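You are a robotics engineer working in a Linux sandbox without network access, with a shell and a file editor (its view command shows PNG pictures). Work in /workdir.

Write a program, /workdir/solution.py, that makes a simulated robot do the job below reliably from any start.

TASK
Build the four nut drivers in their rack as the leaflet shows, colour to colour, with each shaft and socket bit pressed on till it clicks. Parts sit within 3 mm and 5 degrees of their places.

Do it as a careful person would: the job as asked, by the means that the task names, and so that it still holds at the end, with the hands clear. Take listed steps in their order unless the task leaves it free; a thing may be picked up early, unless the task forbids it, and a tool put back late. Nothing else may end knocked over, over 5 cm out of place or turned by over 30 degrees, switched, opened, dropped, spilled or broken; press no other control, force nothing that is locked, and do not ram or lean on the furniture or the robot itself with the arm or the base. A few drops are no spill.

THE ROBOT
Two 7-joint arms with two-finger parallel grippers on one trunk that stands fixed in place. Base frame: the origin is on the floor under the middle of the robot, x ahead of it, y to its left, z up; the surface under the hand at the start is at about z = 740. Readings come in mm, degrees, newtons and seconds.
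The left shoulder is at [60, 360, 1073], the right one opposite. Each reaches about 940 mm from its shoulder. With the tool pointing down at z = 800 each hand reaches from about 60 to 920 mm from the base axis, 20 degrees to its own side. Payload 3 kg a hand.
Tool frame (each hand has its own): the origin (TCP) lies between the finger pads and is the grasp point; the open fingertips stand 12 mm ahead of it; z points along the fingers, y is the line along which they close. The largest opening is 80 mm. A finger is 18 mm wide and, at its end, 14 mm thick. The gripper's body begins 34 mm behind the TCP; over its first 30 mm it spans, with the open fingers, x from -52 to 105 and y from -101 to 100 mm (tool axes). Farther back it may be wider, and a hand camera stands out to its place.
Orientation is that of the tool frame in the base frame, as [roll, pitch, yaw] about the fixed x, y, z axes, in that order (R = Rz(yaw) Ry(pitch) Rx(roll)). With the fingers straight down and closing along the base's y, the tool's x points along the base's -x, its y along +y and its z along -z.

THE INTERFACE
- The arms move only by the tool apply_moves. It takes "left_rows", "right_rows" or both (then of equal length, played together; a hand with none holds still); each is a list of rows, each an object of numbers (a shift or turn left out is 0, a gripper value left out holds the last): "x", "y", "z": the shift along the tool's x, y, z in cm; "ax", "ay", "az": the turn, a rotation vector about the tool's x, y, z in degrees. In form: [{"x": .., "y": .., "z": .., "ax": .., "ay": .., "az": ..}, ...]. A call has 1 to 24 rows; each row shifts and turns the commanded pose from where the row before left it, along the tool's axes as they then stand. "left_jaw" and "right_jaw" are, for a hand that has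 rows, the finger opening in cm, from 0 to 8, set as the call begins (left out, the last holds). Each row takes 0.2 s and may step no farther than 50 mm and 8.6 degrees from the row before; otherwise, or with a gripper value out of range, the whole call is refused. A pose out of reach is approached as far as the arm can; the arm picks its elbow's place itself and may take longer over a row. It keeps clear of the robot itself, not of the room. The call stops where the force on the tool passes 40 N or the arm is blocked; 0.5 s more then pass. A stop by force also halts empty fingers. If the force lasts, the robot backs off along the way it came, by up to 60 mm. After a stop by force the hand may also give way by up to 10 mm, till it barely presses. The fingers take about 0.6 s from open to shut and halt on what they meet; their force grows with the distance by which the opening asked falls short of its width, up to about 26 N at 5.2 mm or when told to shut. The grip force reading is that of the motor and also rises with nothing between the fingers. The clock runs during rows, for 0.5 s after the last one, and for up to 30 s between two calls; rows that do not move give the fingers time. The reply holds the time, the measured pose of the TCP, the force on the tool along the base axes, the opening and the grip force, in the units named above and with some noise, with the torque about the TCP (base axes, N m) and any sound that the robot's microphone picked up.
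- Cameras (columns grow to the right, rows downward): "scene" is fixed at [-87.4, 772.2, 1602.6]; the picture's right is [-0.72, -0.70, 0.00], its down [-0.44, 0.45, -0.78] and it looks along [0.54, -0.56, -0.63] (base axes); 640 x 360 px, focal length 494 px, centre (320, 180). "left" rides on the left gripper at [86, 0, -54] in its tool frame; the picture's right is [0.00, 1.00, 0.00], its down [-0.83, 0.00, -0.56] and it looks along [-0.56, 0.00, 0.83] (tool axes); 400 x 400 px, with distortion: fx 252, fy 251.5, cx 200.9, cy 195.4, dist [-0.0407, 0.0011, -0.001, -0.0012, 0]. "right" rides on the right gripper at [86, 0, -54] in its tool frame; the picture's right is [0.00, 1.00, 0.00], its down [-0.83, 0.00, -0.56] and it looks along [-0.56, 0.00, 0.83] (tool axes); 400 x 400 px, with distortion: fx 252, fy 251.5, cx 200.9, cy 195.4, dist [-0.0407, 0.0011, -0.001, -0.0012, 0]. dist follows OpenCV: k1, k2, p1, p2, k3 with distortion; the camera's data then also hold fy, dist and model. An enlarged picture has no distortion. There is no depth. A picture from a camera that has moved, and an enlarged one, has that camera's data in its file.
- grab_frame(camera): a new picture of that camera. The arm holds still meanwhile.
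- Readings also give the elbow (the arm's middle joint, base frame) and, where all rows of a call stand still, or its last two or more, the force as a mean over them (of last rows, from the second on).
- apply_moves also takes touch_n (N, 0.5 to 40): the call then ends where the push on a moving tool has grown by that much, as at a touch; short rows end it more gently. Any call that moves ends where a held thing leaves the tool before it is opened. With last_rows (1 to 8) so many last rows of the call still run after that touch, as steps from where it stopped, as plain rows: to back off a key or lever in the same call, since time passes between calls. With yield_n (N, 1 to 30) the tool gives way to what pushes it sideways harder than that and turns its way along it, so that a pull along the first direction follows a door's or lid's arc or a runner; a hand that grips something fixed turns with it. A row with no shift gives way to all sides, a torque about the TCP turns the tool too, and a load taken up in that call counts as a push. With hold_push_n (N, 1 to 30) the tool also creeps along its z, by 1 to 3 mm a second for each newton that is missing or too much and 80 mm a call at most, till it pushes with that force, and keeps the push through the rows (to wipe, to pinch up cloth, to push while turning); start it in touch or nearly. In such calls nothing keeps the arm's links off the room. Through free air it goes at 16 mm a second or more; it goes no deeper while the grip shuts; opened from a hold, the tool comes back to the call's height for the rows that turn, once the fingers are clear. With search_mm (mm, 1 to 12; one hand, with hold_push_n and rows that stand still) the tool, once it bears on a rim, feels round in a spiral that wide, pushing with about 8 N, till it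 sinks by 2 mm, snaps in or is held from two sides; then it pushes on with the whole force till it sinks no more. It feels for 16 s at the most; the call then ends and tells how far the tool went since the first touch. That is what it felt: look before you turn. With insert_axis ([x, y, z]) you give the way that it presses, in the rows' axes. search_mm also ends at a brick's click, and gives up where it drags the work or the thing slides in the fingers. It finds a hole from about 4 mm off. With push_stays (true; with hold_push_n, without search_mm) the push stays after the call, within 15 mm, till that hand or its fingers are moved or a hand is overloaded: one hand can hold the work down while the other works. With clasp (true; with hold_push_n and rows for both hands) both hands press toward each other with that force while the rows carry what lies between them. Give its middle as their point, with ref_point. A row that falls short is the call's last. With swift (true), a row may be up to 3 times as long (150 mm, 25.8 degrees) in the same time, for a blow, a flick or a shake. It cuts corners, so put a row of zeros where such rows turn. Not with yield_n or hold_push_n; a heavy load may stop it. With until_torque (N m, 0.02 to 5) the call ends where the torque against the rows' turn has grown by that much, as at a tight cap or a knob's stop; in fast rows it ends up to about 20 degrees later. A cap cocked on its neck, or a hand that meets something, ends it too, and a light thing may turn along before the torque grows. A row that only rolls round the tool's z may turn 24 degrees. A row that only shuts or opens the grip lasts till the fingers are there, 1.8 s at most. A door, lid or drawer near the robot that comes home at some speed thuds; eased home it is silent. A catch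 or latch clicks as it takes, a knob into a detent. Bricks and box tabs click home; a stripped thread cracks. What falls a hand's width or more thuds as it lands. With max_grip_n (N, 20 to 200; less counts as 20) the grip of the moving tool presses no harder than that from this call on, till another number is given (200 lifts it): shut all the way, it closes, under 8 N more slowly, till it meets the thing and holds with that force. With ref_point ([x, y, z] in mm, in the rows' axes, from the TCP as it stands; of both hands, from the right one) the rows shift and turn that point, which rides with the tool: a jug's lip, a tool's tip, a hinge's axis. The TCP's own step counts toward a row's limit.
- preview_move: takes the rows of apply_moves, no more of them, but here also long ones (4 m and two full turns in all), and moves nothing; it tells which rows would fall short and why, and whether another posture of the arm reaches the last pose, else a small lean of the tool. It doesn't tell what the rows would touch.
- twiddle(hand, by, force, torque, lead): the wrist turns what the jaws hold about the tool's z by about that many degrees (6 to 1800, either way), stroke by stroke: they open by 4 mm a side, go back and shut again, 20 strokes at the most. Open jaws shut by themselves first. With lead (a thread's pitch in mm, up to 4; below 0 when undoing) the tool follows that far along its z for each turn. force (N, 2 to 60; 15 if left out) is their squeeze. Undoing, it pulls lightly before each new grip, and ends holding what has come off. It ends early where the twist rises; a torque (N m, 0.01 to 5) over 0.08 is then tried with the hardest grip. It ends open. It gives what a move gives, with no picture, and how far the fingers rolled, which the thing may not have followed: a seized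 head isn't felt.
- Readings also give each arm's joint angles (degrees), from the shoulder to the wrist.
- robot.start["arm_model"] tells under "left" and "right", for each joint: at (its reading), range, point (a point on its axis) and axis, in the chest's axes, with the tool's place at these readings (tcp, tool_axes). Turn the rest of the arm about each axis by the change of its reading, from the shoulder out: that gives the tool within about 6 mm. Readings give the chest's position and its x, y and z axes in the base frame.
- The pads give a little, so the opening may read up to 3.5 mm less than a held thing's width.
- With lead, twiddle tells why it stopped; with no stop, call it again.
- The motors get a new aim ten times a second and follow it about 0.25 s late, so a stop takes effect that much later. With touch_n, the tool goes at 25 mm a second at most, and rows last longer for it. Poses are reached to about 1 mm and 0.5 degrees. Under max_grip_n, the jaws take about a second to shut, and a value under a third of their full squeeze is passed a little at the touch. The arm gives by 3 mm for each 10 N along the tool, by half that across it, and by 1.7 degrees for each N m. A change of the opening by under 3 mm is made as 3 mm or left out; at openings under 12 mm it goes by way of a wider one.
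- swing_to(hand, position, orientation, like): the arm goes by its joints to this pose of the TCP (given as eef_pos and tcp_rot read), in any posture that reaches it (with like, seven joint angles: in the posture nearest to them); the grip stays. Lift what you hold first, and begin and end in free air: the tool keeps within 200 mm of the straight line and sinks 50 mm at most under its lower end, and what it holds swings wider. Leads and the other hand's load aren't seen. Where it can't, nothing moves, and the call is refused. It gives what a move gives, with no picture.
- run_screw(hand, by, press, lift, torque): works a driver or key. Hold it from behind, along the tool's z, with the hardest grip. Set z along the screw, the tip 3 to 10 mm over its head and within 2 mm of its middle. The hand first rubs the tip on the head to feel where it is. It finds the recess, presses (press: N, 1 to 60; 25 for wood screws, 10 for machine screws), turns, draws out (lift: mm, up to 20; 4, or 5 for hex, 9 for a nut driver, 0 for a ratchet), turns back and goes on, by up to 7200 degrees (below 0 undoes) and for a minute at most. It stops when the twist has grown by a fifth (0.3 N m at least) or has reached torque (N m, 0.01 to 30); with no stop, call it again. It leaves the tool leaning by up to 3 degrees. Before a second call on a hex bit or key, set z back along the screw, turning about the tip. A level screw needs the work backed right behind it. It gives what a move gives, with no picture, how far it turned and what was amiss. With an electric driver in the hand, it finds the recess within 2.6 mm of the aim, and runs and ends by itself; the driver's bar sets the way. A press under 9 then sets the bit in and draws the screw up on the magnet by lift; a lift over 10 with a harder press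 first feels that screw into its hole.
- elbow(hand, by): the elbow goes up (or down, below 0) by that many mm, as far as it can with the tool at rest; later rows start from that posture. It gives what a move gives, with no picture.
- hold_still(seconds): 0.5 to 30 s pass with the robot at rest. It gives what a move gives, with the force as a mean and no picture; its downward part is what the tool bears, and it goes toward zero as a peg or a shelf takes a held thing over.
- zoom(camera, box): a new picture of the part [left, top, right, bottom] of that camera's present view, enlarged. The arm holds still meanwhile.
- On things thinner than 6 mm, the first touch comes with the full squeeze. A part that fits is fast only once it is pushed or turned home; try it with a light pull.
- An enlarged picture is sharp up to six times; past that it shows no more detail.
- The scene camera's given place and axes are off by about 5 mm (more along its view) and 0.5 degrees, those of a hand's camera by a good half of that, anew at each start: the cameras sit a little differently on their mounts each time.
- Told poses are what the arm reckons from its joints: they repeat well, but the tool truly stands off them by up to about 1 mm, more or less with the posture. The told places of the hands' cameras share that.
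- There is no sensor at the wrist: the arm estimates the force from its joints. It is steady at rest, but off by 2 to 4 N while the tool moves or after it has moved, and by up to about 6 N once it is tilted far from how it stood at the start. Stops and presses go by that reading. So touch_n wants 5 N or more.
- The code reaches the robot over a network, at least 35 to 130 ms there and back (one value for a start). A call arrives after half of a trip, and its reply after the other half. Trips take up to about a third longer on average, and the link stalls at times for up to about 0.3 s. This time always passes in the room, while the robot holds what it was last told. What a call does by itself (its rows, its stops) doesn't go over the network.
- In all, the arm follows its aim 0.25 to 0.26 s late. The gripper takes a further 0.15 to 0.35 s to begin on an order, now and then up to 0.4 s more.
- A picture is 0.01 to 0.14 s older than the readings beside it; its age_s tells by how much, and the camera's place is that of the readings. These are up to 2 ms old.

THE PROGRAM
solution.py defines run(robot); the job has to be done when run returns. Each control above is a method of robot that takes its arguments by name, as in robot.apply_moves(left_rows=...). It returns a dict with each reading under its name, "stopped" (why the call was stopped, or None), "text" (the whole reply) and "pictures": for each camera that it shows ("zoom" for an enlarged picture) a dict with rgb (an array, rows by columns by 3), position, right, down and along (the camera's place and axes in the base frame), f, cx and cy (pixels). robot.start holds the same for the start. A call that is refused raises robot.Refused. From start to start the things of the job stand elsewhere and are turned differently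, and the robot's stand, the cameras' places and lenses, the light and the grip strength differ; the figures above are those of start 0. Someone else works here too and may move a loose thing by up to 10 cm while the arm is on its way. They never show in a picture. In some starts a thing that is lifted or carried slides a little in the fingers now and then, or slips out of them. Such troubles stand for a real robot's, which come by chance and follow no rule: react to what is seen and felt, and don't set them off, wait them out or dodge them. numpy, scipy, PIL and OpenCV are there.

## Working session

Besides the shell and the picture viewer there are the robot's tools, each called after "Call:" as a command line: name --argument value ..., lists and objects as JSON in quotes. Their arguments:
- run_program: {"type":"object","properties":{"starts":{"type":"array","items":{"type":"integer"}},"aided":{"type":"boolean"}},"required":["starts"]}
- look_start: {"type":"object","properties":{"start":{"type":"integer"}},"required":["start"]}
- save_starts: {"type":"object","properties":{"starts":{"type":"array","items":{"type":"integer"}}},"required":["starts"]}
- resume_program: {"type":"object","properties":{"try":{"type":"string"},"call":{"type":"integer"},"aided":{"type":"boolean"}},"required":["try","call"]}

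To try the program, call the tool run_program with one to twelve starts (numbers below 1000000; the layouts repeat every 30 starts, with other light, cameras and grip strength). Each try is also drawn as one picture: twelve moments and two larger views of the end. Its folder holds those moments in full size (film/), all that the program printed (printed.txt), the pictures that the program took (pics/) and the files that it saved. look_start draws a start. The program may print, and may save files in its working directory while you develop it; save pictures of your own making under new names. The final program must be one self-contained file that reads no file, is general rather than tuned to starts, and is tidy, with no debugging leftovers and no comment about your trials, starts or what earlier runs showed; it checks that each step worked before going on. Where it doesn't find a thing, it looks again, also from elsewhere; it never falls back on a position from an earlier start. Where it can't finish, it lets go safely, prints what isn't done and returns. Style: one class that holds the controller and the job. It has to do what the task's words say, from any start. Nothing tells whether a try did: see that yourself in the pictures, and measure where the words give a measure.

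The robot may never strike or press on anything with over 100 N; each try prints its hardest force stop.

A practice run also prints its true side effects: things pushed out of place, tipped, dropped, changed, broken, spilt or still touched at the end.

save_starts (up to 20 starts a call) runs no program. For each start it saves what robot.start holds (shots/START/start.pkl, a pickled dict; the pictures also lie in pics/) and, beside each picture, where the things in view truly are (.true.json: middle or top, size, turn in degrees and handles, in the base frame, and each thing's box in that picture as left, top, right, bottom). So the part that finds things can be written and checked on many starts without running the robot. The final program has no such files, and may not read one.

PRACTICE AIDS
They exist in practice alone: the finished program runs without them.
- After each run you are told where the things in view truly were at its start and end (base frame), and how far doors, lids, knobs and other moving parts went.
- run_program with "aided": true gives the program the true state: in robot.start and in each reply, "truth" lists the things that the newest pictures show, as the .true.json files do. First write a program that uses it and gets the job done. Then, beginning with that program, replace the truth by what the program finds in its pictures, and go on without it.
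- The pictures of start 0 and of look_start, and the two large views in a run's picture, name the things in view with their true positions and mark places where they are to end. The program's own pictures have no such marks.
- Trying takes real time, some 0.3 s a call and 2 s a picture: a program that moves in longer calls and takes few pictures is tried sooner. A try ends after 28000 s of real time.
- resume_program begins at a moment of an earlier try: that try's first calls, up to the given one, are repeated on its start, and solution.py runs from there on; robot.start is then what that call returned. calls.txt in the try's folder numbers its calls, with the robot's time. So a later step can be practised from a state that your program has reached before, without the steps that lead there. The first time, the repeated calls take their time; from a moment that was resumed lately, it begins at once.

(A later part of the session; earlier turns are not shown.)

```bash
cd /workdir && cat src/f_find.py
```

```text
    # ------------------------------------------------------------ finding things

    def find_board(self):
        """Finds the board by the pattern of its handles and shafts; returns the views."""
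        marks, views = [], []
        for colour in COLOURS:
            y = CRADLE_Y[colour]
            marks += [(colour, [(x, y + dy, 13) for x in (-10, 25, 60) for dy in (-8, 8)], 1),
                      (colour, [(x, y + dy, 13) for x in (-10, 60) for dy in (-22, 22)] + [(-28, y, 13), (88, y, 13)], -1),
                      (colour, [(-80, STAND_Y[colour], z) for z in (45, 60)], .4)]
        for x, y in ((600, 170), (750, 280), (450, 280)):
            views += [self.glance(self.look_at(np.array([x, y * side, TABLE]), 480, hand=hand)) for hand, side in SIDE.items()]
            self.board, merit = lay_out(marks, views, (560, 0, BOARD_TOP), (240, 280, 36))
            self.log('board', self.board, merit)
            if merit > 2:
                return views
        self.board = None
        raise Setback('the board is not to be seen')

    @staticmethod
    def place_rack(views, near):
        """The rack's rough pose, by its colour patches and dark holes, and how well it shows there."""
        marks = []
        for colour, y in HOLE_Y.items():
            marks += [(colour, [(-31, y + dy, 3) for dy in (-14, 0, 14)], 1), (colour, [(-31, y + dy, 3) for dy in (-26, 26)], -1),
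                      ('dark', [(0, y, RACK_TOP)], .3), ('dark', [(0, y + dy, RACK_TOP) for dy in (-22, 22)], -.3)]
        return lay_out(marks, views, near, (110, 110, 36))

    def find_rack(self):
        """Looks at the rack and places it, by the rims of its empty holes if any; returns a view of its surroundings."""
        holes = [y for colour, y in HOLE_Y.items() if self.parts['handle', colour].state != 'seated']
        for distance in (300, 390):
            hand = self.look_at(self.rack[0], distance)
            view = self.glance(hand)
            pose, merit = self.place_rack([view], self.rack[0])
            rack = model('rack', 'dark', pose, (np.eye(3), (4, 4, .1), (.05, .05, 2)), holes=holes)
            if holes:
                close = self.close_up(hand, to_world(pose, [(0, y, RACK_TOP) for y in holes]), 25)
                slide(rack, close, 8, level=True)
                fit([rack], [close], self.standing())
            self.log('rack', rack.pose, rack.match, merit)
            if quality(rack) > .4 or merit > 2.5:
                self.rack = rack.pose
                for part in self.parts.values():
                    if part.state == 'seated':
                        self.mark_seated(part)
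                return view
        raise Setback('the rack is not to be seen')

    def find_clutter(self, views):
        """Notes the leaflet behind the board, and any large coloured thing beside it, as solids."""
        lean = turn(EY, 25)
        marks = [('pale', [lean @ (0, y, 6) for y in range(-200, 201, 25)], 1), ('pale', [(-7, y, 0) for y in range(-200, 201, 25)], -1),
                 ('pale', [lean @ (0, y, z) for y in (-203, 203) for z in (10, 30, 50)], .5),
                 ('pale', [lean @ (0, y, z) for y in (-218, 218) for z in (10, 30, 50)], -.5)]
        foot, merit = lay_out(marks, views, to_world(self.board, (220, 0, TABLE - BOARD_TOP)), (100, 220, 30))
        self.log('leaflet', foot, merit)
        self.clutter = np.concatenate([solids((foot[0], foot[1] @ lean), [((-4, -218, -5), (10, 218, 305))]),
                                       solids(foot, [((60, -218, 0), (200, 218, 120))])])
        x, y = grid(range(-200, 361, 40), range(-560, 561, 40))
        cells = to_world(self.board, np.column_stack([x, y, 0 * x])[(abs(x) > 140) | (abs(y) > 335)])
        points = cells[:, None] + np.column_stack(grid((-15, -5, 5, 15), (-15, -5, 5, 15), [10]))
        shares = [(sample(tinted(view, colour), project(view, points)) * in_picture(project(view, points))).mean(1)
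                  for view in views for colour in COLOURS]
        cells = cells[np.max(shares, 0) > .6]
        self.clutter = np.concatenate([self.clutter, solids((cells, np.eye(3)), [((-25, -25, -10), (25, 25, 55))])[:, 0]])

    def survey(self):
        """Finds everything on the table. Handles and shafts are looked for where the board keeps them, just before each is taken."""
        for hand in SIDE:
            self.jaws(hand, 80)
            self.move(hand, shifted(self.aim[hand], EZ * max(0, 1080 - self.aim[hand][0][2])))
        views = self.find_board()
        self.rack = self.place_rack(views, to_world(self.board, (45, 0, 0)))[0]
        self.find_clutter(views)
        pairs = []
        for hand, side in SIDE.items():
            self.park(OTHER[hand])
            self.calibrate(hand)
            self.look_at(to_world(self.board, (20, 230 * side, 0)), 330, lambda sight: -6 * sight[:, 0], hand)
            views.append(self.glance(hand))
            places = {colour: np.array([30, y, 13]) for colour, y in CRADLE_Y.items() if y * side > 0}
            close = self.close_up(hand, to_world(self.board, list(places.values())), 60)
            for colour, place in places.items():
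                handle = self.parts['handle', colour]
                handle.pose = posed(handle, to_world(self.board, place), self.board[1][:, 0])
                if self.refit(handle, close, 12):
                    handle.state = 'loose'
                    pairs.append((place, middle(handle)))
        if len(pairs) > 2:
            own, seen = (np.array(points) * (1, 1, 0) for points in zip(*pairs))
            R = Rotation.align_vectors(np.vstack([seen - seen.mean(0), EZ]), np.vstack([own - own.mean(0), EZ]))[0].as_matrix()
            self.board = seen.mean(0) - R @ own.mean(0) + BOARD_TOP * EZ, R
        for colour, y in STAND_Y.items():
            shaft = self.parts['shaft', colour]
            shaft.pose, shaft.state = (to_world(self.board, (-80, y, 3)), self.board[1]), 'loose'
        views.append(self.find_rack())
        self.find_clutter(views)
        for part in self.parts.values():
            if part.state == 'unseen':
                self.attempt(self.search, part, views[::-1])

    def refit(self, part, view, reach):
        """Places a part that rests at a known height by one view; tells whether it is there."""
        before = part.pose
        slide(part, view, reach, level=True)
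        part.doubt = np.eye(3), (2, 2, .3), (.7, .7, 6)
        fit([part], [view], self.standing())
        self.log('refit', part, before)
        if quality(part) < .5:
            part.pose = before
        return quality(part) >= .5

    def standing(self):
        return [part for part in self.parts.values() if part.state in ('loose', 'seated')]

    def mark_seated(self, part):
        part.pose, part.state = (self.seat(part), self.rack[1]), 'seated'

    def sits(self, part, hands):
        """Whether a part shows in its place to one of the hands' cameras."""
        others = [other for other in self.standing() if other is not part]
        for hand in hands:
            guess = model(part.kind, part.colour, (self.seat(part), self.rack[1]), (np.eye(3), (2, 2, 2), (2, 2, .1)))
            view = self.close_up(hand, ends(guess), 20)
            slide(guess, view, 6, others)
            fit([guess], [view], others)
            self.log('sits', guess, guess.pose[0] - self.seat(part))
            if quality(guess) > .3:
                return True
        return False

    def inspect(self, parts):
        """Looks at the rack from its front, and if need be from aslant; returns those of the parts that are not in their places."""
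        for heading in (0, 40):
            if parts:
                target = to_world(self.rack, (0, np.mean([HOLE_Y[part.colour] for part in parts]), 110))
                along = turn(EZ, heading) @ self.rack[1][:, 0]
                hand = self.look_at(target, 300, lambda sight: 20 * sight @ along, elevations=(35, 45, 55))
                parts = [part for part in parts if not self.sits(part, [hand])]
        return parts

    def strays(self, view, colour):
        """The patches of a colour in a view that nothing known accounts for."""
        grown = np.array([-3, 3])[:, None]
        known = [solids(part.pose, bounds(part.shape) + grown) for part in self.standing() if part.colour == colour]
        y = HOLE_Y[colour]
        patches = solids(self.rack, [((-42, y - 21, 1), (-20, y + 21, 4)), ((-23, y - 21, 0), (-20, y + 21, RACK_TOP))])
        return blobs(view, colour, np.concatenate(known + [patches, self.clutter]))

    def search(self, part, views=()):
        """Looks for a part in the given views, then all over the table, beginning where it was last."""
        part.searches += 1
        last = self.board[0] if part.pose is None else middle(part) * (1, 1, 0) + BOARD_TOP * EZ
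        if part.pose is not None and np.linalg.norm((last - self.seat(part))[:2]) < 25 and not self.inspect([part]):
            self.mark_seated(part)
            part.state = 'seated' if part.clicked or part.kind == 'handle' else 'loose'
            return
        places = to_world(self.board, np.column_stack(grid((-100, 130), (-330, -110, 110, 330), [0])))
        places = [last] + sorted(places, key=lambda place: np.linalg.norm(place - last))
        usual = {'handle': (26, 80), 'shaft': (12, 30), 'bit': (15, 17)}[part.kind]
        tried = []
        for source in list(views) + places:
            try:
                view = source if isinstance(source, SimpleNamespace) else self.glance(self.look_at(source, 330, lambda sight: -sight @ (source - self.rack[0]) / 30))
                ranked = []
                for blob in self.strays(view, part.colour):
                    spot = at_height(blob, BOARD_TOP + 8)
                    size = blob.size * np.linalg.norm(spot - blob.eye)
                    if 4 < size[0] < 40 and 7 < size[1] < 120 and np.linalg.norm(spot - self.board[0]) < 560:
                        ranked.append((abs(np.log(size / usual)).sum(), len(ranked), spot, blob))
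                self.log('strays', part, [(r[0], r[2]) for r in ranked])
                for _, _, spot, blob in sorted(ranked)[:3]:
                    if part.state == 'unseen' and all(np.linalg.norm(spot - old) > 15 for old in tried):
                        tried.append(spot)
                        self.identify(part.colour, blob)
            except Setback as why:
                self.log('setback', why)
            if part.state != 'unseen':
                part.searches = 0
                return
        raise Setback('it is nowhere to be seen')

    def identify(self, colour, blob):
        """Looks at a patch of colour from two sides, and notes which part it is and how it lies."""
        views, seen, hand = [], [], None
        for liking in (lambda sight: 2 * sight[:, 0], lambda sight: np.minimum(angle(sight, blob.sight), 45) / 2 + sight[:, 0]):
            spot = at_height(blob, BOARD_TOP + 8)
            hand = self.look_at(spot, 190, liking, hand)
            rim = 22 + .8 * blob.size[1] * np.linalg.norm(spot - blob.eye)
            views.append(self.close_up(hand, [at_height(blob, z) for z in (TABLE, TABLE + 70)], rim))
            found = [other for other in self.strays(views[-1], colour) if other.size[0] * 250 > 4]
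            if not found:
                return
            blob = min(found, key=lambda other: abs(np.log(other.size.prod() * np.sum((spot - other.eye) ** 2)
                                                           / (blob.size.prod() * np.sum((spot - blob.eye) ** 2))))
                       + np.linalg.norm(np.cross(spot - other.eye, other.sight)) / 20)
            seen.append(blob)
        centre = crossing(np.array([b.eye for b in seen]), np.array([b.sight for b in seen]))
        planes = [np.cross(b.sight, b.along) for b in seen]
        axes = [unit(np.cross(*planes)), EZ, *turn(EZ, range(0, 180, 30)) @ unit(np.cross(planes[0], EZ))]
        guesses = []
        long = max(b.size[1] * np.linalg.norm(centre - b.eye) for b in seen)
        for kind in KINDS:
            if self.parts[kind, colour].state in ('unseen', 'loose') and (long > 28 if kind == 'handle' else long < 45):
                for axis in axes + ([-axis for axis in axes[:3]] if kind == 'handle' else []):
                    guess = model(kind, colour, None, (np.eye(3), (5, 5, 5), (20, 20, 20)))
                    guess.pose = posed(guess, centre, axis)
                    for view in views:
                        view.doubt = .8
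                        slide(guess, view, 6)
                    fit([guess], views)
                    guesses.append(guess)
        if not guesses:
            return
        best = max(guesses, key=quality)
        self.log('identify', best, [(g.kind[0], round(quality(g), 2)) for g in sorted(guesses, key=quality)[-4:]], marks_at_top(best, views))
        at, axis, sure = middle(best), best.pose[1][:, 2], quality(best) > .65
        floor = BOARD_TOP if (abs(to_local(self.board, at)[:2]) < BOARD[1][:2]).all() else TABLE
        if marks_at_top(best, views) < 0:
            axis = -axis
        if abs(at[2] - floor - thickness(best) / 2) < 5 and abs(axis[2]) < .14:
            at, axis, sure = np.array([*at[:2], floor + thickness(best) / 2]), unit(axis * (1, 1, 0)), quality(best) > .5
            best.doubt = np.eye(3), (2, 2, .05), (.1, .1, 5)
        elif best.kind == 'bit' and abs(at[2] - floor - 12.5) < 5 and abs(axis[2]) > .95:
            best.pose, sure = (np.array([*at[:2], floor]), np.eye(3)), quality(best) > .35
            inverted = sum(squareness(best, view, 25) for view in views) > 0
            at, axis = to_world(best.pose, (14 if inverted else 11) * EZ), -EZ if inverted else EZ
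            best.doubt = np.eye(3), (2, 2, .05), (.1, .1, .1)
        if not sure:
            return
        best.pose = posed(best, at, axis)
        fit([best], views)
        part = self.parts[best.kind, colour]
        part.pose, part.state = posed(part, middle(best), best.pose[1][:, 2]), 'loose'
        self.log('found', part)
```

```bash
cd /workdir && cat src/g_job.py
```

```text
    # ------------------------------------------------------------ taking a part and laying it down

    @staticmethod
    def grasps(part, direct):
        """Ways to grip a resting part, in groups: rotations, their merits, how far the tool may stay back from the
        part's axis, the height gripped, the width there, and the width that the fingers have to straddle.

        A direct grip leads on to the part's place: it is at the top, or leaves the top free for the other hand."""
        size, axis, thick = SIZES[part.kind], part.pose[1][:, 2], thickness(part)
        if abs(axis[2]) > .6:
            R = frame(-np.sign(axis[2]) * axis, EY) @ turn(EZ, range(0, 360, 15))
            yield R, 0, 0, size.top_grip if axis[2] > 0 else size.length - size.top_grip - 3, thick, thick
        if abs(axis[2]) < .8:
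            down = unit(axis * axis[2] - EZ)
            roll, pitch = grid((-20, -10, 0, 10, 20), (0, -10, -20) if direct else range(-36, 37, 12))
            slack = 8.9 + (0 if direct else 5 * abs(np.tan(np.radians(pitch))))
            ways = [(0, size.side_grip)]
            if not direct:
                ways = list(itertools.product((-30, -15, 0, 15, 30, 150, 165, 180, 195, 210), size.length / 2 + np.array([0, -6, 6])))
                ways += [(skew, size.length / 2) for skew in (75, 90, 105, 255, 270, 285) if size.length < 60]
            for skew, height in ways:
                R = frame(down, np.cross(axis, down)) @ turn(EX, roll) @ turn(EZ, skew) @ turn(EY, pitch)
                cosine, sine, _ = abs(turn(EZ, skew)[0])
                merit = -(abs(roll) + abs(pitch)) / 8 - 12 * sine * cosine - sine - abs(height - size.length / 2) / 6 * (not direct)
                yield R, merit, slack, height, size.length if sine > .9 else thick, 25 * sine + thick * cosine

    def plan(self, part, direct, finished=False):
        """The best grasp of a resting part that a hand can make without touching anything else, or None."""
        ground, things, options = self.ground(), self.things([part], finished), []
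        for R, merit, slack, height, width, span in self.grasps(part, direct):
            for gap, liking in ((6, 0), (4, -1.5), (2.5, -4)):
                opening = span + 2 * gap
                tips = np.concatenate([gripper_boxes(opening)[:2], gripper_boxes(width)[:2]])
                centred = np.tile(to_world(part.pose, height * EZ), (len(R), 1)), R
                # The fingertips go as far past the part's axis as the ground lets them.
                back = np.minimum(np.full(len(R), 2.), slack)
                for _ in range(25):
                    low = clearance(solids(backed(centred, back[:, None]), tips), ground, 2) < 1.35
                    back += .5 * low
                    if not (low & (back < slack)).any():
                        break
                poses = backed(centred, back[:, None])
                swept = solids(poses, gripper_boxes(opening) - [HOVER * EZ, 0 * EZ])
                gaps = np.minimum(clearance(swept, things, 12), clearance(swept[:, 2:], ground, 12))
                worth = merit + liking + 5 * np.log(np.maximum(gaps, .1) / 12) - back / 3 - angle(R[..., 2], -EZ) / 12
                options += [(worth[k], poses[0][k], R[k], opening, height, width) for k in np.flatnonzero((gaps > 2) & (back <= slack))]
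        if not options:
            return None
        worth, p, R, *details = map(np.array, zip(*options))
        best, upright = None, part.pose[1][2, 2] > .8
        for hand in SIDE:
            merit = worth - np.linalg.norm(p - self.chain[hand].points[0], axis=1) / 150
            if direct:
                merit += self.docking(hand if upright else OTHER[hand], part)[1]
            for by in (0, HOVER):
                merit = self.ease(hand, backed((p, R), by), merit, np.concatenate([ground, things, self.parked(OTHER[hand])]), 200)
            k = merit.argmax()
            if merit[k] > (best.merit if best else -np.inf):
                opening, height, width = (values[k] for values in details)
                best = SimpleNamespace(merit=merit[k], hand=hand, grip=compose(inverse((p[k], R[k])), part.pose),
                                       opening=opening, height=height, width=width)
        return best

    def pick(self, part, direct):
        """Grips a part and lifts it; returns the hand."""
        for _ in range(3):
            plan = self.plan(part, direct)
            if not plan:
                raise Setback('no hand gets at it')
            hand, before = plan.hand, middle(part)
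            self.log('plan', part, hand, direct, plan.merit, compose(part.pose, inverse(plan.grip)), plan.opening, plan.height, plan.grip[0])
            self.park(OTHER[hand])
            self.travel(hand, backed(compose(part.pose, inverse(plan.grip)), HOVER))
            self.jaws(hand, plan.opening)
            self.confirm(part, hand)
            if np.linalg.norm(middle(part) - before) < 4:
                break
        grasp = compose(part.pose, inverse(plan.grip))
        self.settle(hand, backed(grasp, 20 + SIZES[part.kind].length - plan.height if part.pose[1][2, 2] > .8 else 24))
        self.reach_for(hand, grasp)
        self.grip(hand, part, plan.height, plan.width)
        self.draw_back(hand, HOVER)
        return hand

    def confirm(self, part, hand):
        """Makes sure that a part still rests where it is thought to."""
        if not self.refit(part, self.close_up(hand, ends(part), 20), 12):
            part.state = 'unseen'
            raise Setback('it is not where it was')

    def reach_for(self, hand, grasp):
        """The last stretch to a grasp, ending at any touch."""
        for _ in range(2):
            if not self.drive(hand, grasp, step=3, touch_n=8) or np.linalg.norm(self.pose(hand)[0] - grasp[0]) < 1.5:
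                return
            self.say(hand, 'touched')
            self.draw_back(hand, 6)
        self.mistrust(grasp[0])
        raise Setback('the fingers met something')

    def mistrust(self, point):
        """Has the parts that lie round a point looked for afresh."""
        for part in self.standing():
            if abs(part.pose[1][2, 2]) < .5 and np.linalg.norm(middle(part) - point) < 110:
                part.state = 'unseen'

    def grip(self, hand, part, height, width):
        """Shuts the fingers on a part, which they centre and square up."""
        self.jaws(hand, 0)
        self.say(hand, 'grip')
        if not width - 4 < self.width(hand) < width + 1.5:
            self.jaws(hand, width + 10)
            if part.state == 'loose':
                part.state = 'unseen'
            raise Setback('the fingers missed it')
        pose = self.pose(hand)
        axis = unit(part.pose[1][:, 2] @ pose[1] * (EY if width > thickness(part) else EX + EZ))
        base = to_local(pose, to_world(part.pose, height * EZ)) * (1, 0, 1) - height * axis
        self.held[hand], part.state = SimpleNamespace(part=part, grip=(base, frame(axis, EY + EZ))), 'held'

    def release(self, hand):
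        """Lets go of what a hand holds, and draws the hand back."""
        hold, self.held[hand] = self.held[hand], None
        self.jaws(hand, self.width(hand) + 10)
        self.draw_back(hand, HOVER)
        return hold.part

    def put_down(self, hand):
        """Lays a held part on a free spot of the board, from where it can be taken directly even when all else is built."""
        part, grip = self.held[hand].part, self.held[hand].grip
        axis, length = grip[1][:, 2], SIZES[part.kind].length
        x, y, heading = grid(range(-100, -19, 16), range(-290, 291, 20), (0, 30, -30, 90, -90))
        spots, spin = to_world(self.board, np.column_stack([x, y, 0 * x]).astype(float)), self.board[1] @ turn(EZ, heading)
        standing = abs(axis[2]) > .9
        R = spin @ (DOWN if standing else frame(EX, -EZ) @ frame(axis, EZ).T)
        poses = spots + EZ * (length if standing else thickness(part)) / 2 - R @ to_world(grip, length / 2 * EZ), R
        again = spots + 15 * EZ - spin[..., 0] * (length / 2 - SIZES[part.kind].side_grip), spin @ DOWN
        gaps = np.minimum(clearance(self.hand_solids(hand, poses, 50), self.things(), 20),
                          clearance(solids(again, gripper_boxes(40)), self.things([part], True), 20))
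        merit = np.where(gaps > 4, gaps / 2 - abs(heading) / 30 - np.hypot(x + 50, y) / 60, -np.inf)
        self.park(OTHER[hand])
        room = np.concatenate([self.ground(), self.things()])
        fetch = np.max([self.ease(h, again, merit, room, 200) + self.docking(h if standing and axis[2] < 0 else OTHER[h], part)[1]
                        for h in SIDE], 0)
        merit = self.ease(hand, poses, np.maximum(fetch, merit - 100), self.room(hand), 200)
        pose = shifted(self.travel(hand, *best_of(shifted(poses, 30 * EZ), merit)), -30 * EZ)
        self.log('put down', pose, merit.max())
        if self.drive(hand, shifted(pose, 5 * EZ), step=4, touch_n=10):
            self.mistrust(pose[0])
            raise Setback('something lies in the way')
        self.drive(hand, shifted(pose, -2 * EZ), step=1, touch_n=6)
        self.say(hand, 'down')
        lying = compose((np.array([*self.pose(hand)[0][:2], pose[0][2]]), pose[1]), grip)
        part.pose, part.state = lying, 'loose'
        self.release(hand)
        self.confirm(part, hand)

    # ------------------------------------------------------------ from hand to hand

    def meeting(self, giver, opening):
        """The best poses for a hand to hold out its part to the other one."""
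        part, grip = self.held[giver].part, self.held[giver].grip
        x, y, z, heading, pitch = grid((-130, -80, -30), (-120, -60, 0, 60, 120), (150, 190, 230, 270, 310), (90, 70, 50), (88, 75, 60))
        poses = to_world(self.board, np.column_stack([x, y, z])), turn(EZ, -SIDE[giver] * heading) @ turn(EY, -pitch) @ DOWN
        room, merits = np.concatenate([self.ground(), self.things()]), []
        for side in (1, -1):
            takes = compose(compose(poses, grip), (SIZES[part.kind].top_grip * EZ, frame(-EZ, side * np.cross(EZ, grip[1][1]))))
            gaps = np.minimum(clearance(self.hand_solids(giver, poses), room),
                              clearance(solids(takes, gripper_boxes(opening)), room))
            merit = -z / 30 - np.hypot(x + 50, y / 1.5) / 40 - angle(takes[1][..., 2], -EZ) / 15 + gaps / 10
            merit = self.ease(giver, poses, np.where(gaps > 25, merit, -np.inf), room, 300)
            merits.append(self.ease(OTHER[giver], takes, merit, room, 100))
        self.log('meeting', best_of(poses, np.max(merits, 0))[:1], np.max(merits))
        return best_of(poses, np.max(merits, 0))

    def look_at_offer(self, giver):
        """Places a held part by both cameras, as the other hand has to reckon with it."""
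        pose, hold = self.pose(giver), self.held[giver]
        part = hold.part
        views = [self.close_up(hand, ends(part), 18) for hand in (giver, OTHER[giver])]
        views[1].doubt = 1.5
        slide(part, views[1], 10)
        part.doubt = pose[1], (2, .6, 2), (.5, 4, .5)
        fit([part], views)
        self.log('offered', part, compose(inverse(pose), part.pose)[0] - hold.grip[0], compose(inverse(pose), part.pose)[1][:, 2], [v.fitted_eye - v.eye for v in views])
        if (part.match[1] or 0) < .4:
            raise Setback('it does not show between the fingers')
        hold.grip = compose(inverse(pose), part.pose)
        part.pose = shifted(part.pose, views[1].eye - views[1].fitted_eye)

    def hand_over(self, giver):
        """Passes a part to the other hand, which takes it by its top; returns that hand."""
        taker, hold = OTHER[giver], self.held[giver]
        part, size = hold.part, SIZES[hold.part.kind]
        opening = thickness(part) + 13
        self.park(taker)
        self.travel(giver, *self.meeting(giver, opening))
        pose = self.pose(giver)
        part.pose = compose(pose, hold.grip)

        def grasp(side):
            axis = part.pose[1][:, 2]
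            return to_world(part.pose, size.top_grip * EZ), frame(-axis, side * np.cross(axis, pose[1][:, 1]))

        side = max((1, -1), key=lambda side: postures(self.chain[taker], some(grasp(side), None))[1][0])
        self.jaws(taker, opening)
        self.travel(taker, backed(grasp(side), HOVER + size.length - size.top_grip))
        self.look_at_offer(giver)
        self.settle(taker, backed(grasp(side), 16 + size.length - size.top_grip))
        self.reach_for(taker, grasp(side))
        self.grip(taker, part, size.top_grip, thickness(part))
        self.release(giver)
        return taker

    # ------------------------------------------------------------ putting a part in

    def docking(self, hand, part):
        """The best way to turn a hand that puts a part in from above, and its merit."""
        heading, stack = np.arange(-180, 180, 15), [self.parts[kind, part.colour] for kind in KINDS]
        poses = np.tile(self.seat(part) + SIZES[part.kind].top_grip * EZ, (len(heading), 1)), turn(EZ, heading) @ DOWN
        gaps = clearance(solids(poses, gripper_boxes(thickness(part) + 12)), self.things(stack), 12)
        merit = np.where(gaps > 3, gaps / 2 - abs(heading + 45 * SIDE[hand]) / 15, -np.inf)
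        for height in (0, SIZES[part.kind].depth + 25):
            merit = self.ease(hand, shifted(poses, height * EZ), merit, self.ground())
        return poses[1][merit.argmax()], merit.max()

    def target(self, part):
        """What a part goes into, as a thing to fit, and the middle of its mouth in that thing's frame."""
        if part.kind == 'handle':
            mouth = np.array([0, HOLE_Y[part.colour], RACK_TOP])
            return model('rack', 'dark', self.rack, (np.eye(3), (2, 2, .2), (.05, .05, .05)), holes=[mouth[1]], pivot=mouth), mouth
        thing = model('handle' if part.kind == 'shaft' else 'driver', part.colour, self.parts['handle', part.colour].pose,
                      (np.eye(3), (2, 2, .5), (1.5, 1.5, .1)))
        return thing, thing.shape[-1, 0] * EZ

    def observe(self, hand, point):
        """Takes the other hand's camera to where it sees a point under this hand from the side; returns the hands that see it."""
        (p, R), observer = self.pose(hand), OTHER[hand]
        column = solids((p, np.eye(3)), [((-95, -95, 20), (95, 95, 200))])
        poses = self.vantage(observer, point, (18, 26, 35, 45), (260, 300, 350),
                             lambda sight: 12 * np.minimum(abs(sight @ R[:, 1]), .85) + 4 * SIDE[hand] * sight[:, 1],
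                             (36, 24, 10), np.concatenate([self.room(observer), column]))
        self.jaws(observer, 80)
        arrived = self.attempt(self.travel, observer, *poses)
        self.log('observer', self.pose(observer), 0 if arrived else np.inf)
        return [hand, observer] if arrived else [hand]

    def compare(self, part, hands):
        """Looks at a held part and what it goes into, and places both; returns where the part's base belongs."""
        target, mouth = self.target(part)
        below = {'handle': 0, 'shaft': 30, 'bit': 80}[part.kind]
        points = np.vstack([ends(part), to_world(target.pose, [mouth, mouth - below * EZ])])
        views = [self.close_up(hand, points, 20) for hand in hands]
        others = [other for other in self.standing() if other.colour != part.colour]
        slide(target, views[0], 7, others + [part], level=True)
        slide(part, views[0], 7, others + [target])
        for view in views[1:]:
            shift = slide(target, view, 7, others + [part])
            target.pose, view.eye, view.doubt = shifted(target.pose, -shift), view.eye - shift, 2
            slide(part, view, 7, others + [target])
        fit([part, target], views, others)
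        self.log('compare', part, target, [v.fitted_eye - v.eye for v in views])
        if quality(target) < .35:
            self.review()
            raise Setback('its place does not look as it should')
        if quality(part) < .3:
            raise Setback('it does not show between the fingers')
        return to_world(target.pose, mouth - SIZES[part.kind].depth * EZ)

    def insert(self, hand):
        """Puts an upright part in its place, lets go and checks that it sits."""
        hold = self.held[hand]
        part, depth = hold.part, SIZES[hold.part.kind].depth
        R, seat = self.docking(hand, part)[0], self.seat(part)

        def over(height):
            """The tool's pose that holds the part upright, so high over its seat."""
            axis = R @ hold.grip[1][:, 2]
            upright = turn(np.cross(axis, EZ), angle(axis, EZ)) @ R
            return seat + height * EZ - upright @ hold.grip[0], upright

        self.park(OTHER[hand])
        self.travel(hand, over(depth + 25))
        hands = self.observe(hand, seat + depth * EZ)
        for _ in range(3):
            self.move(hand, over(depth + 10), step=8)
            pose = self.pose(hand)
            part.pose, part.doubt = compose(pose, hold.grip), (pose[1], (1.5, .4, 1.5), (.3, 1, .3))
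            seat = self.compare(part, hands)
            self.log('grip', compose(inverse(pose), part.pose)[0], hold.grip[0], compose(inverse(pose), part.pose)[1][:, 2], seat - self.seat(part))
            hold.grip = compose(inverse(pose), part.pose)
            self.settle(hand, over(depth + 2.5), .35)
            if self.press(hand, over):
                break
            self.move(hand, shifted(self.aim[hand], EZ * (over(depth + 6)[0] - self.aim[hand][0])), step=5)
        else:
            raise Setback('it does not go in')
        self.mark_seated(part)
        self.release(hand)
        if not self.sits(part, hands[::-1]):
            part.state = 'unseen'
            raise Setback('it does not sit')

    def press(self, hand, over):
        """Lowers a part into its place and presses it home; tells whether it got there."""
        part = self.held[hand].part
        depth, self.sounds = SIZES[part.kind].depth, ''

        def height():
            return self.pose(hand)[0][2] - over(0)[0][2]

        if not self.drive(hand, over(depth - 4), step=1, touch_n=6):
            self.drive(hand, over(-5), step=1 if part.kind == 'bit' else 2, touch_n=8)
        self.say(hand, 'touch %.1f' % height())
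        if part.kind == 'handle':
            return height() < 3
        if 'snap' not in self.sounds and not -2.5 < height() < min(depth + 3, 22):
            return False
        if part.kind == 'bit':
            # The square hole takes the drive once in every quarter turn.
            limits, wrist = self.chain[hand].limits[6], self.joints(hand)[0, 6]
            spins = turn(EZ, np.sign(wrist - limits.mean()) * np.arange(4, 25, 4))
            for _ in range(5):
                if height() < 4:
                    break
                (p, R), base = self.aim[hand], to_world(self.aim[hand], self.held[hand].grip[0])
                self.drive(hand, *[(base + spin @ (p - base), spin @ R) for spin in spins], hold_push_n=13)
                self.say(hand, 'turn %.1f' % height())
        for force in (22, 30):
            if 'snap' not in self.sounds and -3 < height() < depth * .6:
                self.drive(hand, pause=6, hold_push_n=force)
                self.say(hand, 'press %.1f' % height())
        part.clicked = 'snap' in self.sounds
        self.drive(hand, self.pose(hand))
        self.say(hand, 'eased %.1f' % height())
        return part.clicked

    # ------------------------------------------------------------ the job

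    def holder(self):
        return next((hand for hand in SIDE if self.held[hand]), None)

    def move_aside(self, part):
        self.empty_hands()
        self.put_down(self.pick(part, False))

    def build(self, part):
        """Brings a part to its place from whatever state it is in."""
        if part.state != 'held':
            self.empty_hands()
        if part.state == 'loose':
            if not self.plan(part, True):
                self.move_aside(part)
            self.pick(part, True)
        if part.state == 'held':
            hand = self.holder()
            self.insert(hand if self.held[hand].grip[1][2, 2] < -.8 else self.hand_over(hand))

    def back_off(self):
        """Draws the hands away from whatever they are near, empty ones first."""
        for hand in sorted(SIDE, key=lambda hand: bool(self.held[hand])):
            if clearance(self.hand_solids(hand, self.pose(hand))[None], self.room(hand))[0] < 12:
                self.draw_back(hand, HOVER)

    def attempt(self, step, *arguments):
        """Runs a step; tells whether it worked."""
        try:
            step(*arguments)
            return True
        except (Setback, self.robot.Refused) as why:
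            self.log('SETBACK', step.__name__, why)
        if step != self.back_off:
            self.attempt(self.back_off)
        return False

    def find_lost(self):
        for part in self.parts.values():
            if part.state == 'unseen' and part.searches < 2:
                self.attempt(self.search, part)

    def review(self):
        """Looks afresh where the rack stands, and whether all that was put in still sits."""
        self.find_rack()
        for part in self.inspect([part for part in self.parts.values() if part.state == 'seated']):
            part.state = 'unseen'

    def empty_hands(self):
        if self.holder():
            self.put_down(self.holder())

    def free_bits(self):
        """Lays out afresh each bit that the finished drivers would shut in."""
        for _, colour in itertools.product(range(2), COLOURS):
            self.find_lost()
            bit = self.parts['bit', colour]
            if bit.state == 'loose' and not self.plan(bit, True, True):
                now, later = (self.plan(bit, False, finished) for finished in (False, True))
                if now and (not later or now.merit > later.merit + 3):
                    self.attempt(self.move_aside, bit)

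    def assemble(self):
        """Puts in all the handles, then all the shafts, then all the bits, as far as they are not in yet."""
        for level, kind in enumerate(KINDS):
            if kind != 'bit':
                self.free_bits()
            for _, colour, _ in itertools.product(range(2), COLOURS, range(3)):
                self.find_lost()
                part, below = self.parts[kind, colour], [self.parts[lower, colour] for lower in KINDS[:level]]
                if part.state in ('loose', 'held') and all(lower.state == 'seated' for lower in below):
                    self.attempt(self.build, part)
        self.attempt(self.empty_hands)

    def work(self):
        if any(self.attempt(self.survey) for _ in range(3)):
            for _ in range(2):
                self.assemble()
                self.attempt(self.review)
                if all(part.state == 'seated' for part in self.parts.values()):
                    break
        for hand in SIDE:
            self.attempt(self.park, hand)
```

```bash
cd /workdir && cat dev.py x5.py vt.py sm.py mk.sh ed.py; ls; ls runs 2>/dev/null | tail; du -sh /workdir
```

```text
# ======== development harness
import warnings; warnings.simplefilter('ignore')
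import pickle, json, time, sys, copy, traceback
np.set_printoptions(precision=2, suppress=True, linewidth=220)
class Tap:
    def __init__(s, robot):
        s.r = robot; s.Refused = robot.Refused; s.start = dict(robot.start); s.n = 0; s.truth = {}
        s.take(robot.start)
    def take(s, r):
        for t in r.get('truth') or (): s.truth[t['name']] = t
    def __getattr__(s, k):
        f = getattr(s.r, k)
        def g(**kw):
            s.n += 1; r = f(**kw); s.take(r)
            return r
        return g
def fmt(x):
    if isinstance(x, SimpleNamespace) and hasattr(x, 'kind'):
        return '<%s %s %s %s ax %s m %s>' % (x.colour, x.kind, getattr(x, 'state', ''), None if x.pose is None else middle(x), None if x.pose is None else x.pose[1][:, 2], [None if m is None else round(m, 2) for m in x.match])
    if isinstance(x, tuple) and len(x) == 2 and getattr(x[1], 'shape', 0) == (3, 3):
        return '(%s %s)' % (x[0], Rotation.from_matrix(x[1]).as_euler('xyz', degrees=True).round(1))
    if isinstance(x, (list, tuple)): return '[' + ' '.join(fmt(v) for v in x) + ']'
    if isinstance(x, (float, np.floating)): return '%.2f' % x
    return str(x)
LOG = open('log.txt', 'w') if __name__ != 'vt' and 'vt.py' not in sys.argv[0] else sys.stdout
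class Dev(Builder):
    def __init__(s, robot):
        super().__init__(Tap(robot)); s.nv = 0
    def view(s, hand, picture):
        v = super().view(hand, picture); v.n = s.nv; v.hand = hand; s.nv += 1
        d = dict(vars(v)); d['rgb'] = cv2.imencode('.png', v.rgb.astype(np.uint8))[1]; d['channels'] = {}
        d['world'] = s.state(); d['truth'] = s.robot.truth
        pickle.dump(d, open('v%03d.pkl' % v.n, 'wb'))
        return v
    def state(s):
        return {k: getattr(s, k) for k in ('board', 'rack', 'clutter', 'held', 'parts', 'lens', 'aim', 'chain')} | {'now': {k: v for k, v in s.now.items() if k != 'pictures'}}
    def log(s, tag, *a):
        tr = ''
        for x in a[:1]:
            if isinstance(x, SimpleNamespace) and hasattr(x, 'kind'):
                t = s.robot.truth.get('%s %s %s' % (x.colour, 'socket' if x.kind == 'bit' else 'driver', x.kind))
                if t and x.pose is not None: tr = ' TRUE %s tilt %s err %s' % (t['centre'], t['tilt'], ends(x).mean(0) - t['centre'])
        print('#%d v%d t%.0f %s:' % (s.robot.n, s.nv - 1, s.now['t'], tag), *[fmt(x) for x in a], tr, file=LOG, flush=True)
    def say(s, h, tag=''):
        n = s.now; s.log(tag, h, n[h + '_eef_pos'], n[h + '_tcp_rot'], 'F', n[h + '_contact_force'], 'w', n[h + '_width'], 'J', np.round(n[h + '_joint angles']).astype(int), s.sounds, (n['stopped'] or '')[:70])
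    def swing(s, hand, pose, qs):
        q0, t, q, n0 = s.joints(hand)[0], s.now['t'], qs[-1], s.robot.n
        try: super().swing(hand, pose, qs)
        finally:
            d = np.degrees(s.joints(hand) - q)[0]; late = s.now['t'] - t - np.degrees(abs(q - q0)).max() / 40
            if s.robot.n == n0 + 1 and (abs(d).max() > 10 or s.now['stopped']): s.say(hand, '  swing (IK diff %s late %.1f)' % (d.round(), late))
    def route(s, hand, goal):
        way = super().route(hand, goal)
        if not way: s.log('no way', hand, goal); pickle.dump((s.state(), hand, goal), open('noway%d.pkl' % s.robot.n, 'wb'))
        return way
def run(robot):
    d = Dev(robot)
    try: d.work()
    except Exception: traceback.print_exc(file=LOG); traceback.print_exc()
    print(' '.join('%s%s:%s' % (c[0], k[0], p.state) for (k, c), p in d.parts.items() if p.state != 'seated'), 't', d.now['t'], 'cpu', time.process_time())
import json,time,pickle,glob
for _f in sorted(glob.glob('/workdir/src/*.py')): pass
exec(''.join(open(_f).read() for _f in sorted(glob.glob('/workdir/src/*.py')))+open('/workdir/dev.py').read())
np.set_printoptions(precision=2,suppress=True,linewidth=170)
def draw(view,things,S=2):
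    I=cv2.resize(np.ascontiguousarray(view.rgb[...,::-1]).astype(np.uint8),None,fx=S,fy=S,interpolation=cv2.INTER_CUBIC)
    e=view.eye; view.eye=getattr(view,'fitted_eye',e)
    for t in things:
        _,_,px,ac,_=outline(t,view,things)
        for p in px: cv2.circle(I,tuple(int(round(v)) for v in ((p+.5)*S-.5)*4),4,(255,255,255) if t.colour!='dark' else (0,255,0),-1,cv2.LINE_AA,2)
    view.eye=e
    return I
def wire(I,view,S,col=(255,0,255),k=1):
    sg=np.column_stack(grid(*[(-1,1)]*3))
    for s in S:
        c=s[0]+sg*s[1]@s[2:]
        if ((c-view.eye)@view.axes[2]).min()<10: continue
        p=(project(view,c)*k).round().astype(int)
        for i in range(8):
            for b in (1,2,4):
                if not i&b: cv2.line(I,tuple(map(int,p[i])),tuple(map(int,p[i|b])),col,1,cv2.LINE_AA)
    return I
def tile(ims,cols,out='/tmp/m.png'):
    while len(ims)%cols: ims.append(np.zeros_like(ims[0]))
    cv2.imwrite(out,np.vstack([np.hstack(ims[i:i+cols]) for i in range(0,len(ims),cols)]))
def rundir(run):
    r,_,st=str(run).partition('.'); return glob.glob('/workdir/runs/%03d_start%s'%(int(r),st or '*'))[0]
def V(run,n):
    d=pickle.load(open(rundir(run)+'/v%03d.pkl'%n,'rb')); d['rgb']=cv2.imdecode(d['rgb'],1).astype(np.float32); return SimpleNamespace(**d)
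def bgr(v): return np.ascontiguousarray(v.rgb[...,::-1]).astype(np.uint8)
def offline(state):
    b=Builder.__new__(Builder); b.__dict__.update(state); b.log=lambda tag,*a: print(tag,*[fmt(x) for x in a]); b.sounds=''; return b
def label(I,t):
    cv2.putText(I,str(t),(4,16),0,.55,(0,0,0),3); cv2.putText(I,str(t),(4,16),0,.55,(255,255,255),1); return I
if __name__=='__main__':
    import sys
    run=sys.argv[1]; cols=int(sys.argv[2]); ns=[]
    for a in sys.argv[3:]:
        if '.' in a: run=a
        else: ns+=[(run,n) for n in range(int(a.split('-')[0]),int(a.split('-')[-1])+1)]
    tile([label(bgr(V(r,n)),'%s %d %s'%(r,n,V(r,n).hand)) for r,n in ns],cols)
import sys,re,glob
def short(l):
    l=re.sub(r'(\d)\.(\d)\d',r'\1.\2',l); l=re.sub(r'\s+',' ',l); l=l.replace('[ ','[').replace(' ]',']')
    l=re.sub(r' J \[.*?\]','',l); l=re.sub(r'stopped in row (\d+).*',r'STOP\1',l); return l.strip()
def lines(r):
    a,_,b=r.partition('.'); return open(glob.glob('/workdir/runs/%03d_start%s/log.txt'%(int(a),b))[0]).read().split('\n')
if __name__=='__main__':
    if '.' in sys.argv[1]:
        lo,hi=int(sys.argv[2]),int(sys.argv[3]); pat=sys.argv[4] if len(sys.argv)>4 else ''
        for l in lines(sys.argv[1]):
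            m=re.match(r'#(\d+)',l)
            if (not m or lo<=int(m.group(1))<=hi) and re.search(pat,l) and l: print(short(l)[:250])
    else:
        for d in sorted(glob.glob('/workdir/runs/%03d_start*'%int(sys.argv[1]))):
            print('==',d.split('/')[-1],open(d+'/printed.txt').read().strip()[-200:]); cur=''; last=None; out=[]
            for l in open(d+'/log.txt'):
                m=re.search(r'plan: <(\w+) (\w+)',l)
                if m: cur=m.group(1)[0]+m.group(2)[0]
                if re.search('SETBACK|no way|refused|Traceback|Error|touched|put down',l):
                    k=re.sub(r'^#\d+ v\d+ t\d+ ','',short(l)).replace('SETBACK: ','')
                    k=re.sub(r'(touched|put down|no way):.*',r'\1',k)[:70]
                    if (cur,k)==last: out[-1]+='+'
                    else: out.append('%s %s %s'%(l.split()[0],cur,k))
                    last=cur,k
            print('; '.join(out))
#!/bin/bash
cd /workdir; cat src/*.py dev.py "$@" > solution.py; python -c "import ast;ast.parse(open('solution.py').read())"
import re
def sub(f, a, b, n=1):
    f='/workdir/src/'+f+'.py'; s=open(f).read(); assert s.count(a)>=1, (f,a)
    if n==1: assert s.count(a)==1, (f,a,s.count(a))
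    open(f,'w').write(s.replace(a,b))
def func(f, name, new, indent='    '):
    f='/workdir/src/'+f+'.py'; s=open(f).read()
    m=re.search(r'(?ms)^(%s@staticmethod\n)?%sdef %s\(.*?(?=^%s(def |@|# ---)|^class |\Z)'%(indent,indent,name,indent), s); assert m, name
    tail=re.search(r'\n*\Z', m.group(0)).group(0)
    open(f,'w').write(s[:m.start()]+(new.strip('\n')+tail if new else '')+s[m.end():])
cal.py
colstat.py
dev.py
ed.py
grid.py
kin.py
lib0.py
lib1.py
mall.sh
meas.py
mk.sh
mock.py
mont.py
old
pics
runs
shots
sl.py
sm.py
solution.py
src
start0
t1.py
t2.py
t3.py
t4.py
t5.py
t6.py
truth.py
vt.py
x1.py
x2.py
x3.py
x4.py
x5.py
x6.py
023_start3
023_start7
024_start0
025_start0
026_start0
026_start11
026_start16
026_start26
026_start3
026_start7
1011M	/workdir
```

```bash
cd /workdir && export OMP_NUM_THREADS=1 && python sm.py 26; python vt.py 26.3 4 75-78 26.7 77-80 26.26 88-91
```

```text
== 026_start0 t 864.8 cpu 44.162318983
#434 gb put down; #458 gb build it does not show between the fingers
== 026_start11 yb:unseen gb:unseen t 1546.2 cpu 94.567221978
#121 rb put down; #174 gh build it is not where it was; #191 gh build the fingers missed it+; #280 bh build it slipped out of the fingers; #515 yb put down; #535 yb build it slipped out of the fingers; #570 yb put down; #592 yb build it slipped out of the fingers; #664 yb search it is nowhere to be seen+; #738 gb build it is not where it was; #766 gb search it is nowhere to be seen+; #852 bb put down
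== 026_start16 yh:loose ys:loose yb:loose t 1144.3 cpu 72.320472543
#69 rb put down; #80 yh build it is not where it was; #146 yh build it does not go in+; #180 yh put down; #181 yh build something lies in the way; #195 yh put down; #196 yh build something lies in the way; #210 yh put down; #211 yh build something lies in the way; #225 yh put down; #226 yh build something lies in the way; #240 yh put down; #241 yh build something lies in the way; #255 yh put down; #256 yh build something lies in the way; #270 yh put down; #271 yh build something lies in the way; #285 yh put down; #286 yh build something lies in the way; #299 yh put down; #300 yh build something lies in the way; #341 yh build its place does not look as it should; #344 yh build it slipped out of the fingers; #358 yh build no hand gets at it; #613 gb build it does not show between the fingers+; #719 bb put down; #787 bb build no hand gets at it+++++
== 026_start26 rs:unseen rb:unseen t 1192.8 cpu 89.056600923
#68 yh build no hand gets at it; #81 yh build the fingers missed it++++; #492 rb build it slipped out of the fingers; #523 rb search it is nowhere to be seen+; #565 bb put down; #721 yb put down
== 026_start3 gb:unseen t 983.7 cpu 65.709501126
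#406 gb put down; #443 gb build it slipped out of the fingers; #472 gb search it is nowhere to be seen+; #585 bb put down
== 026_start7 gb:unseen t 1003.3 cpu 51.800534824
#161 rh build it slipped out of the fingers; #456 gb build it slipped out of the fingers; #488 gb search it is nowhere to be seen+; #578 bb put down
```

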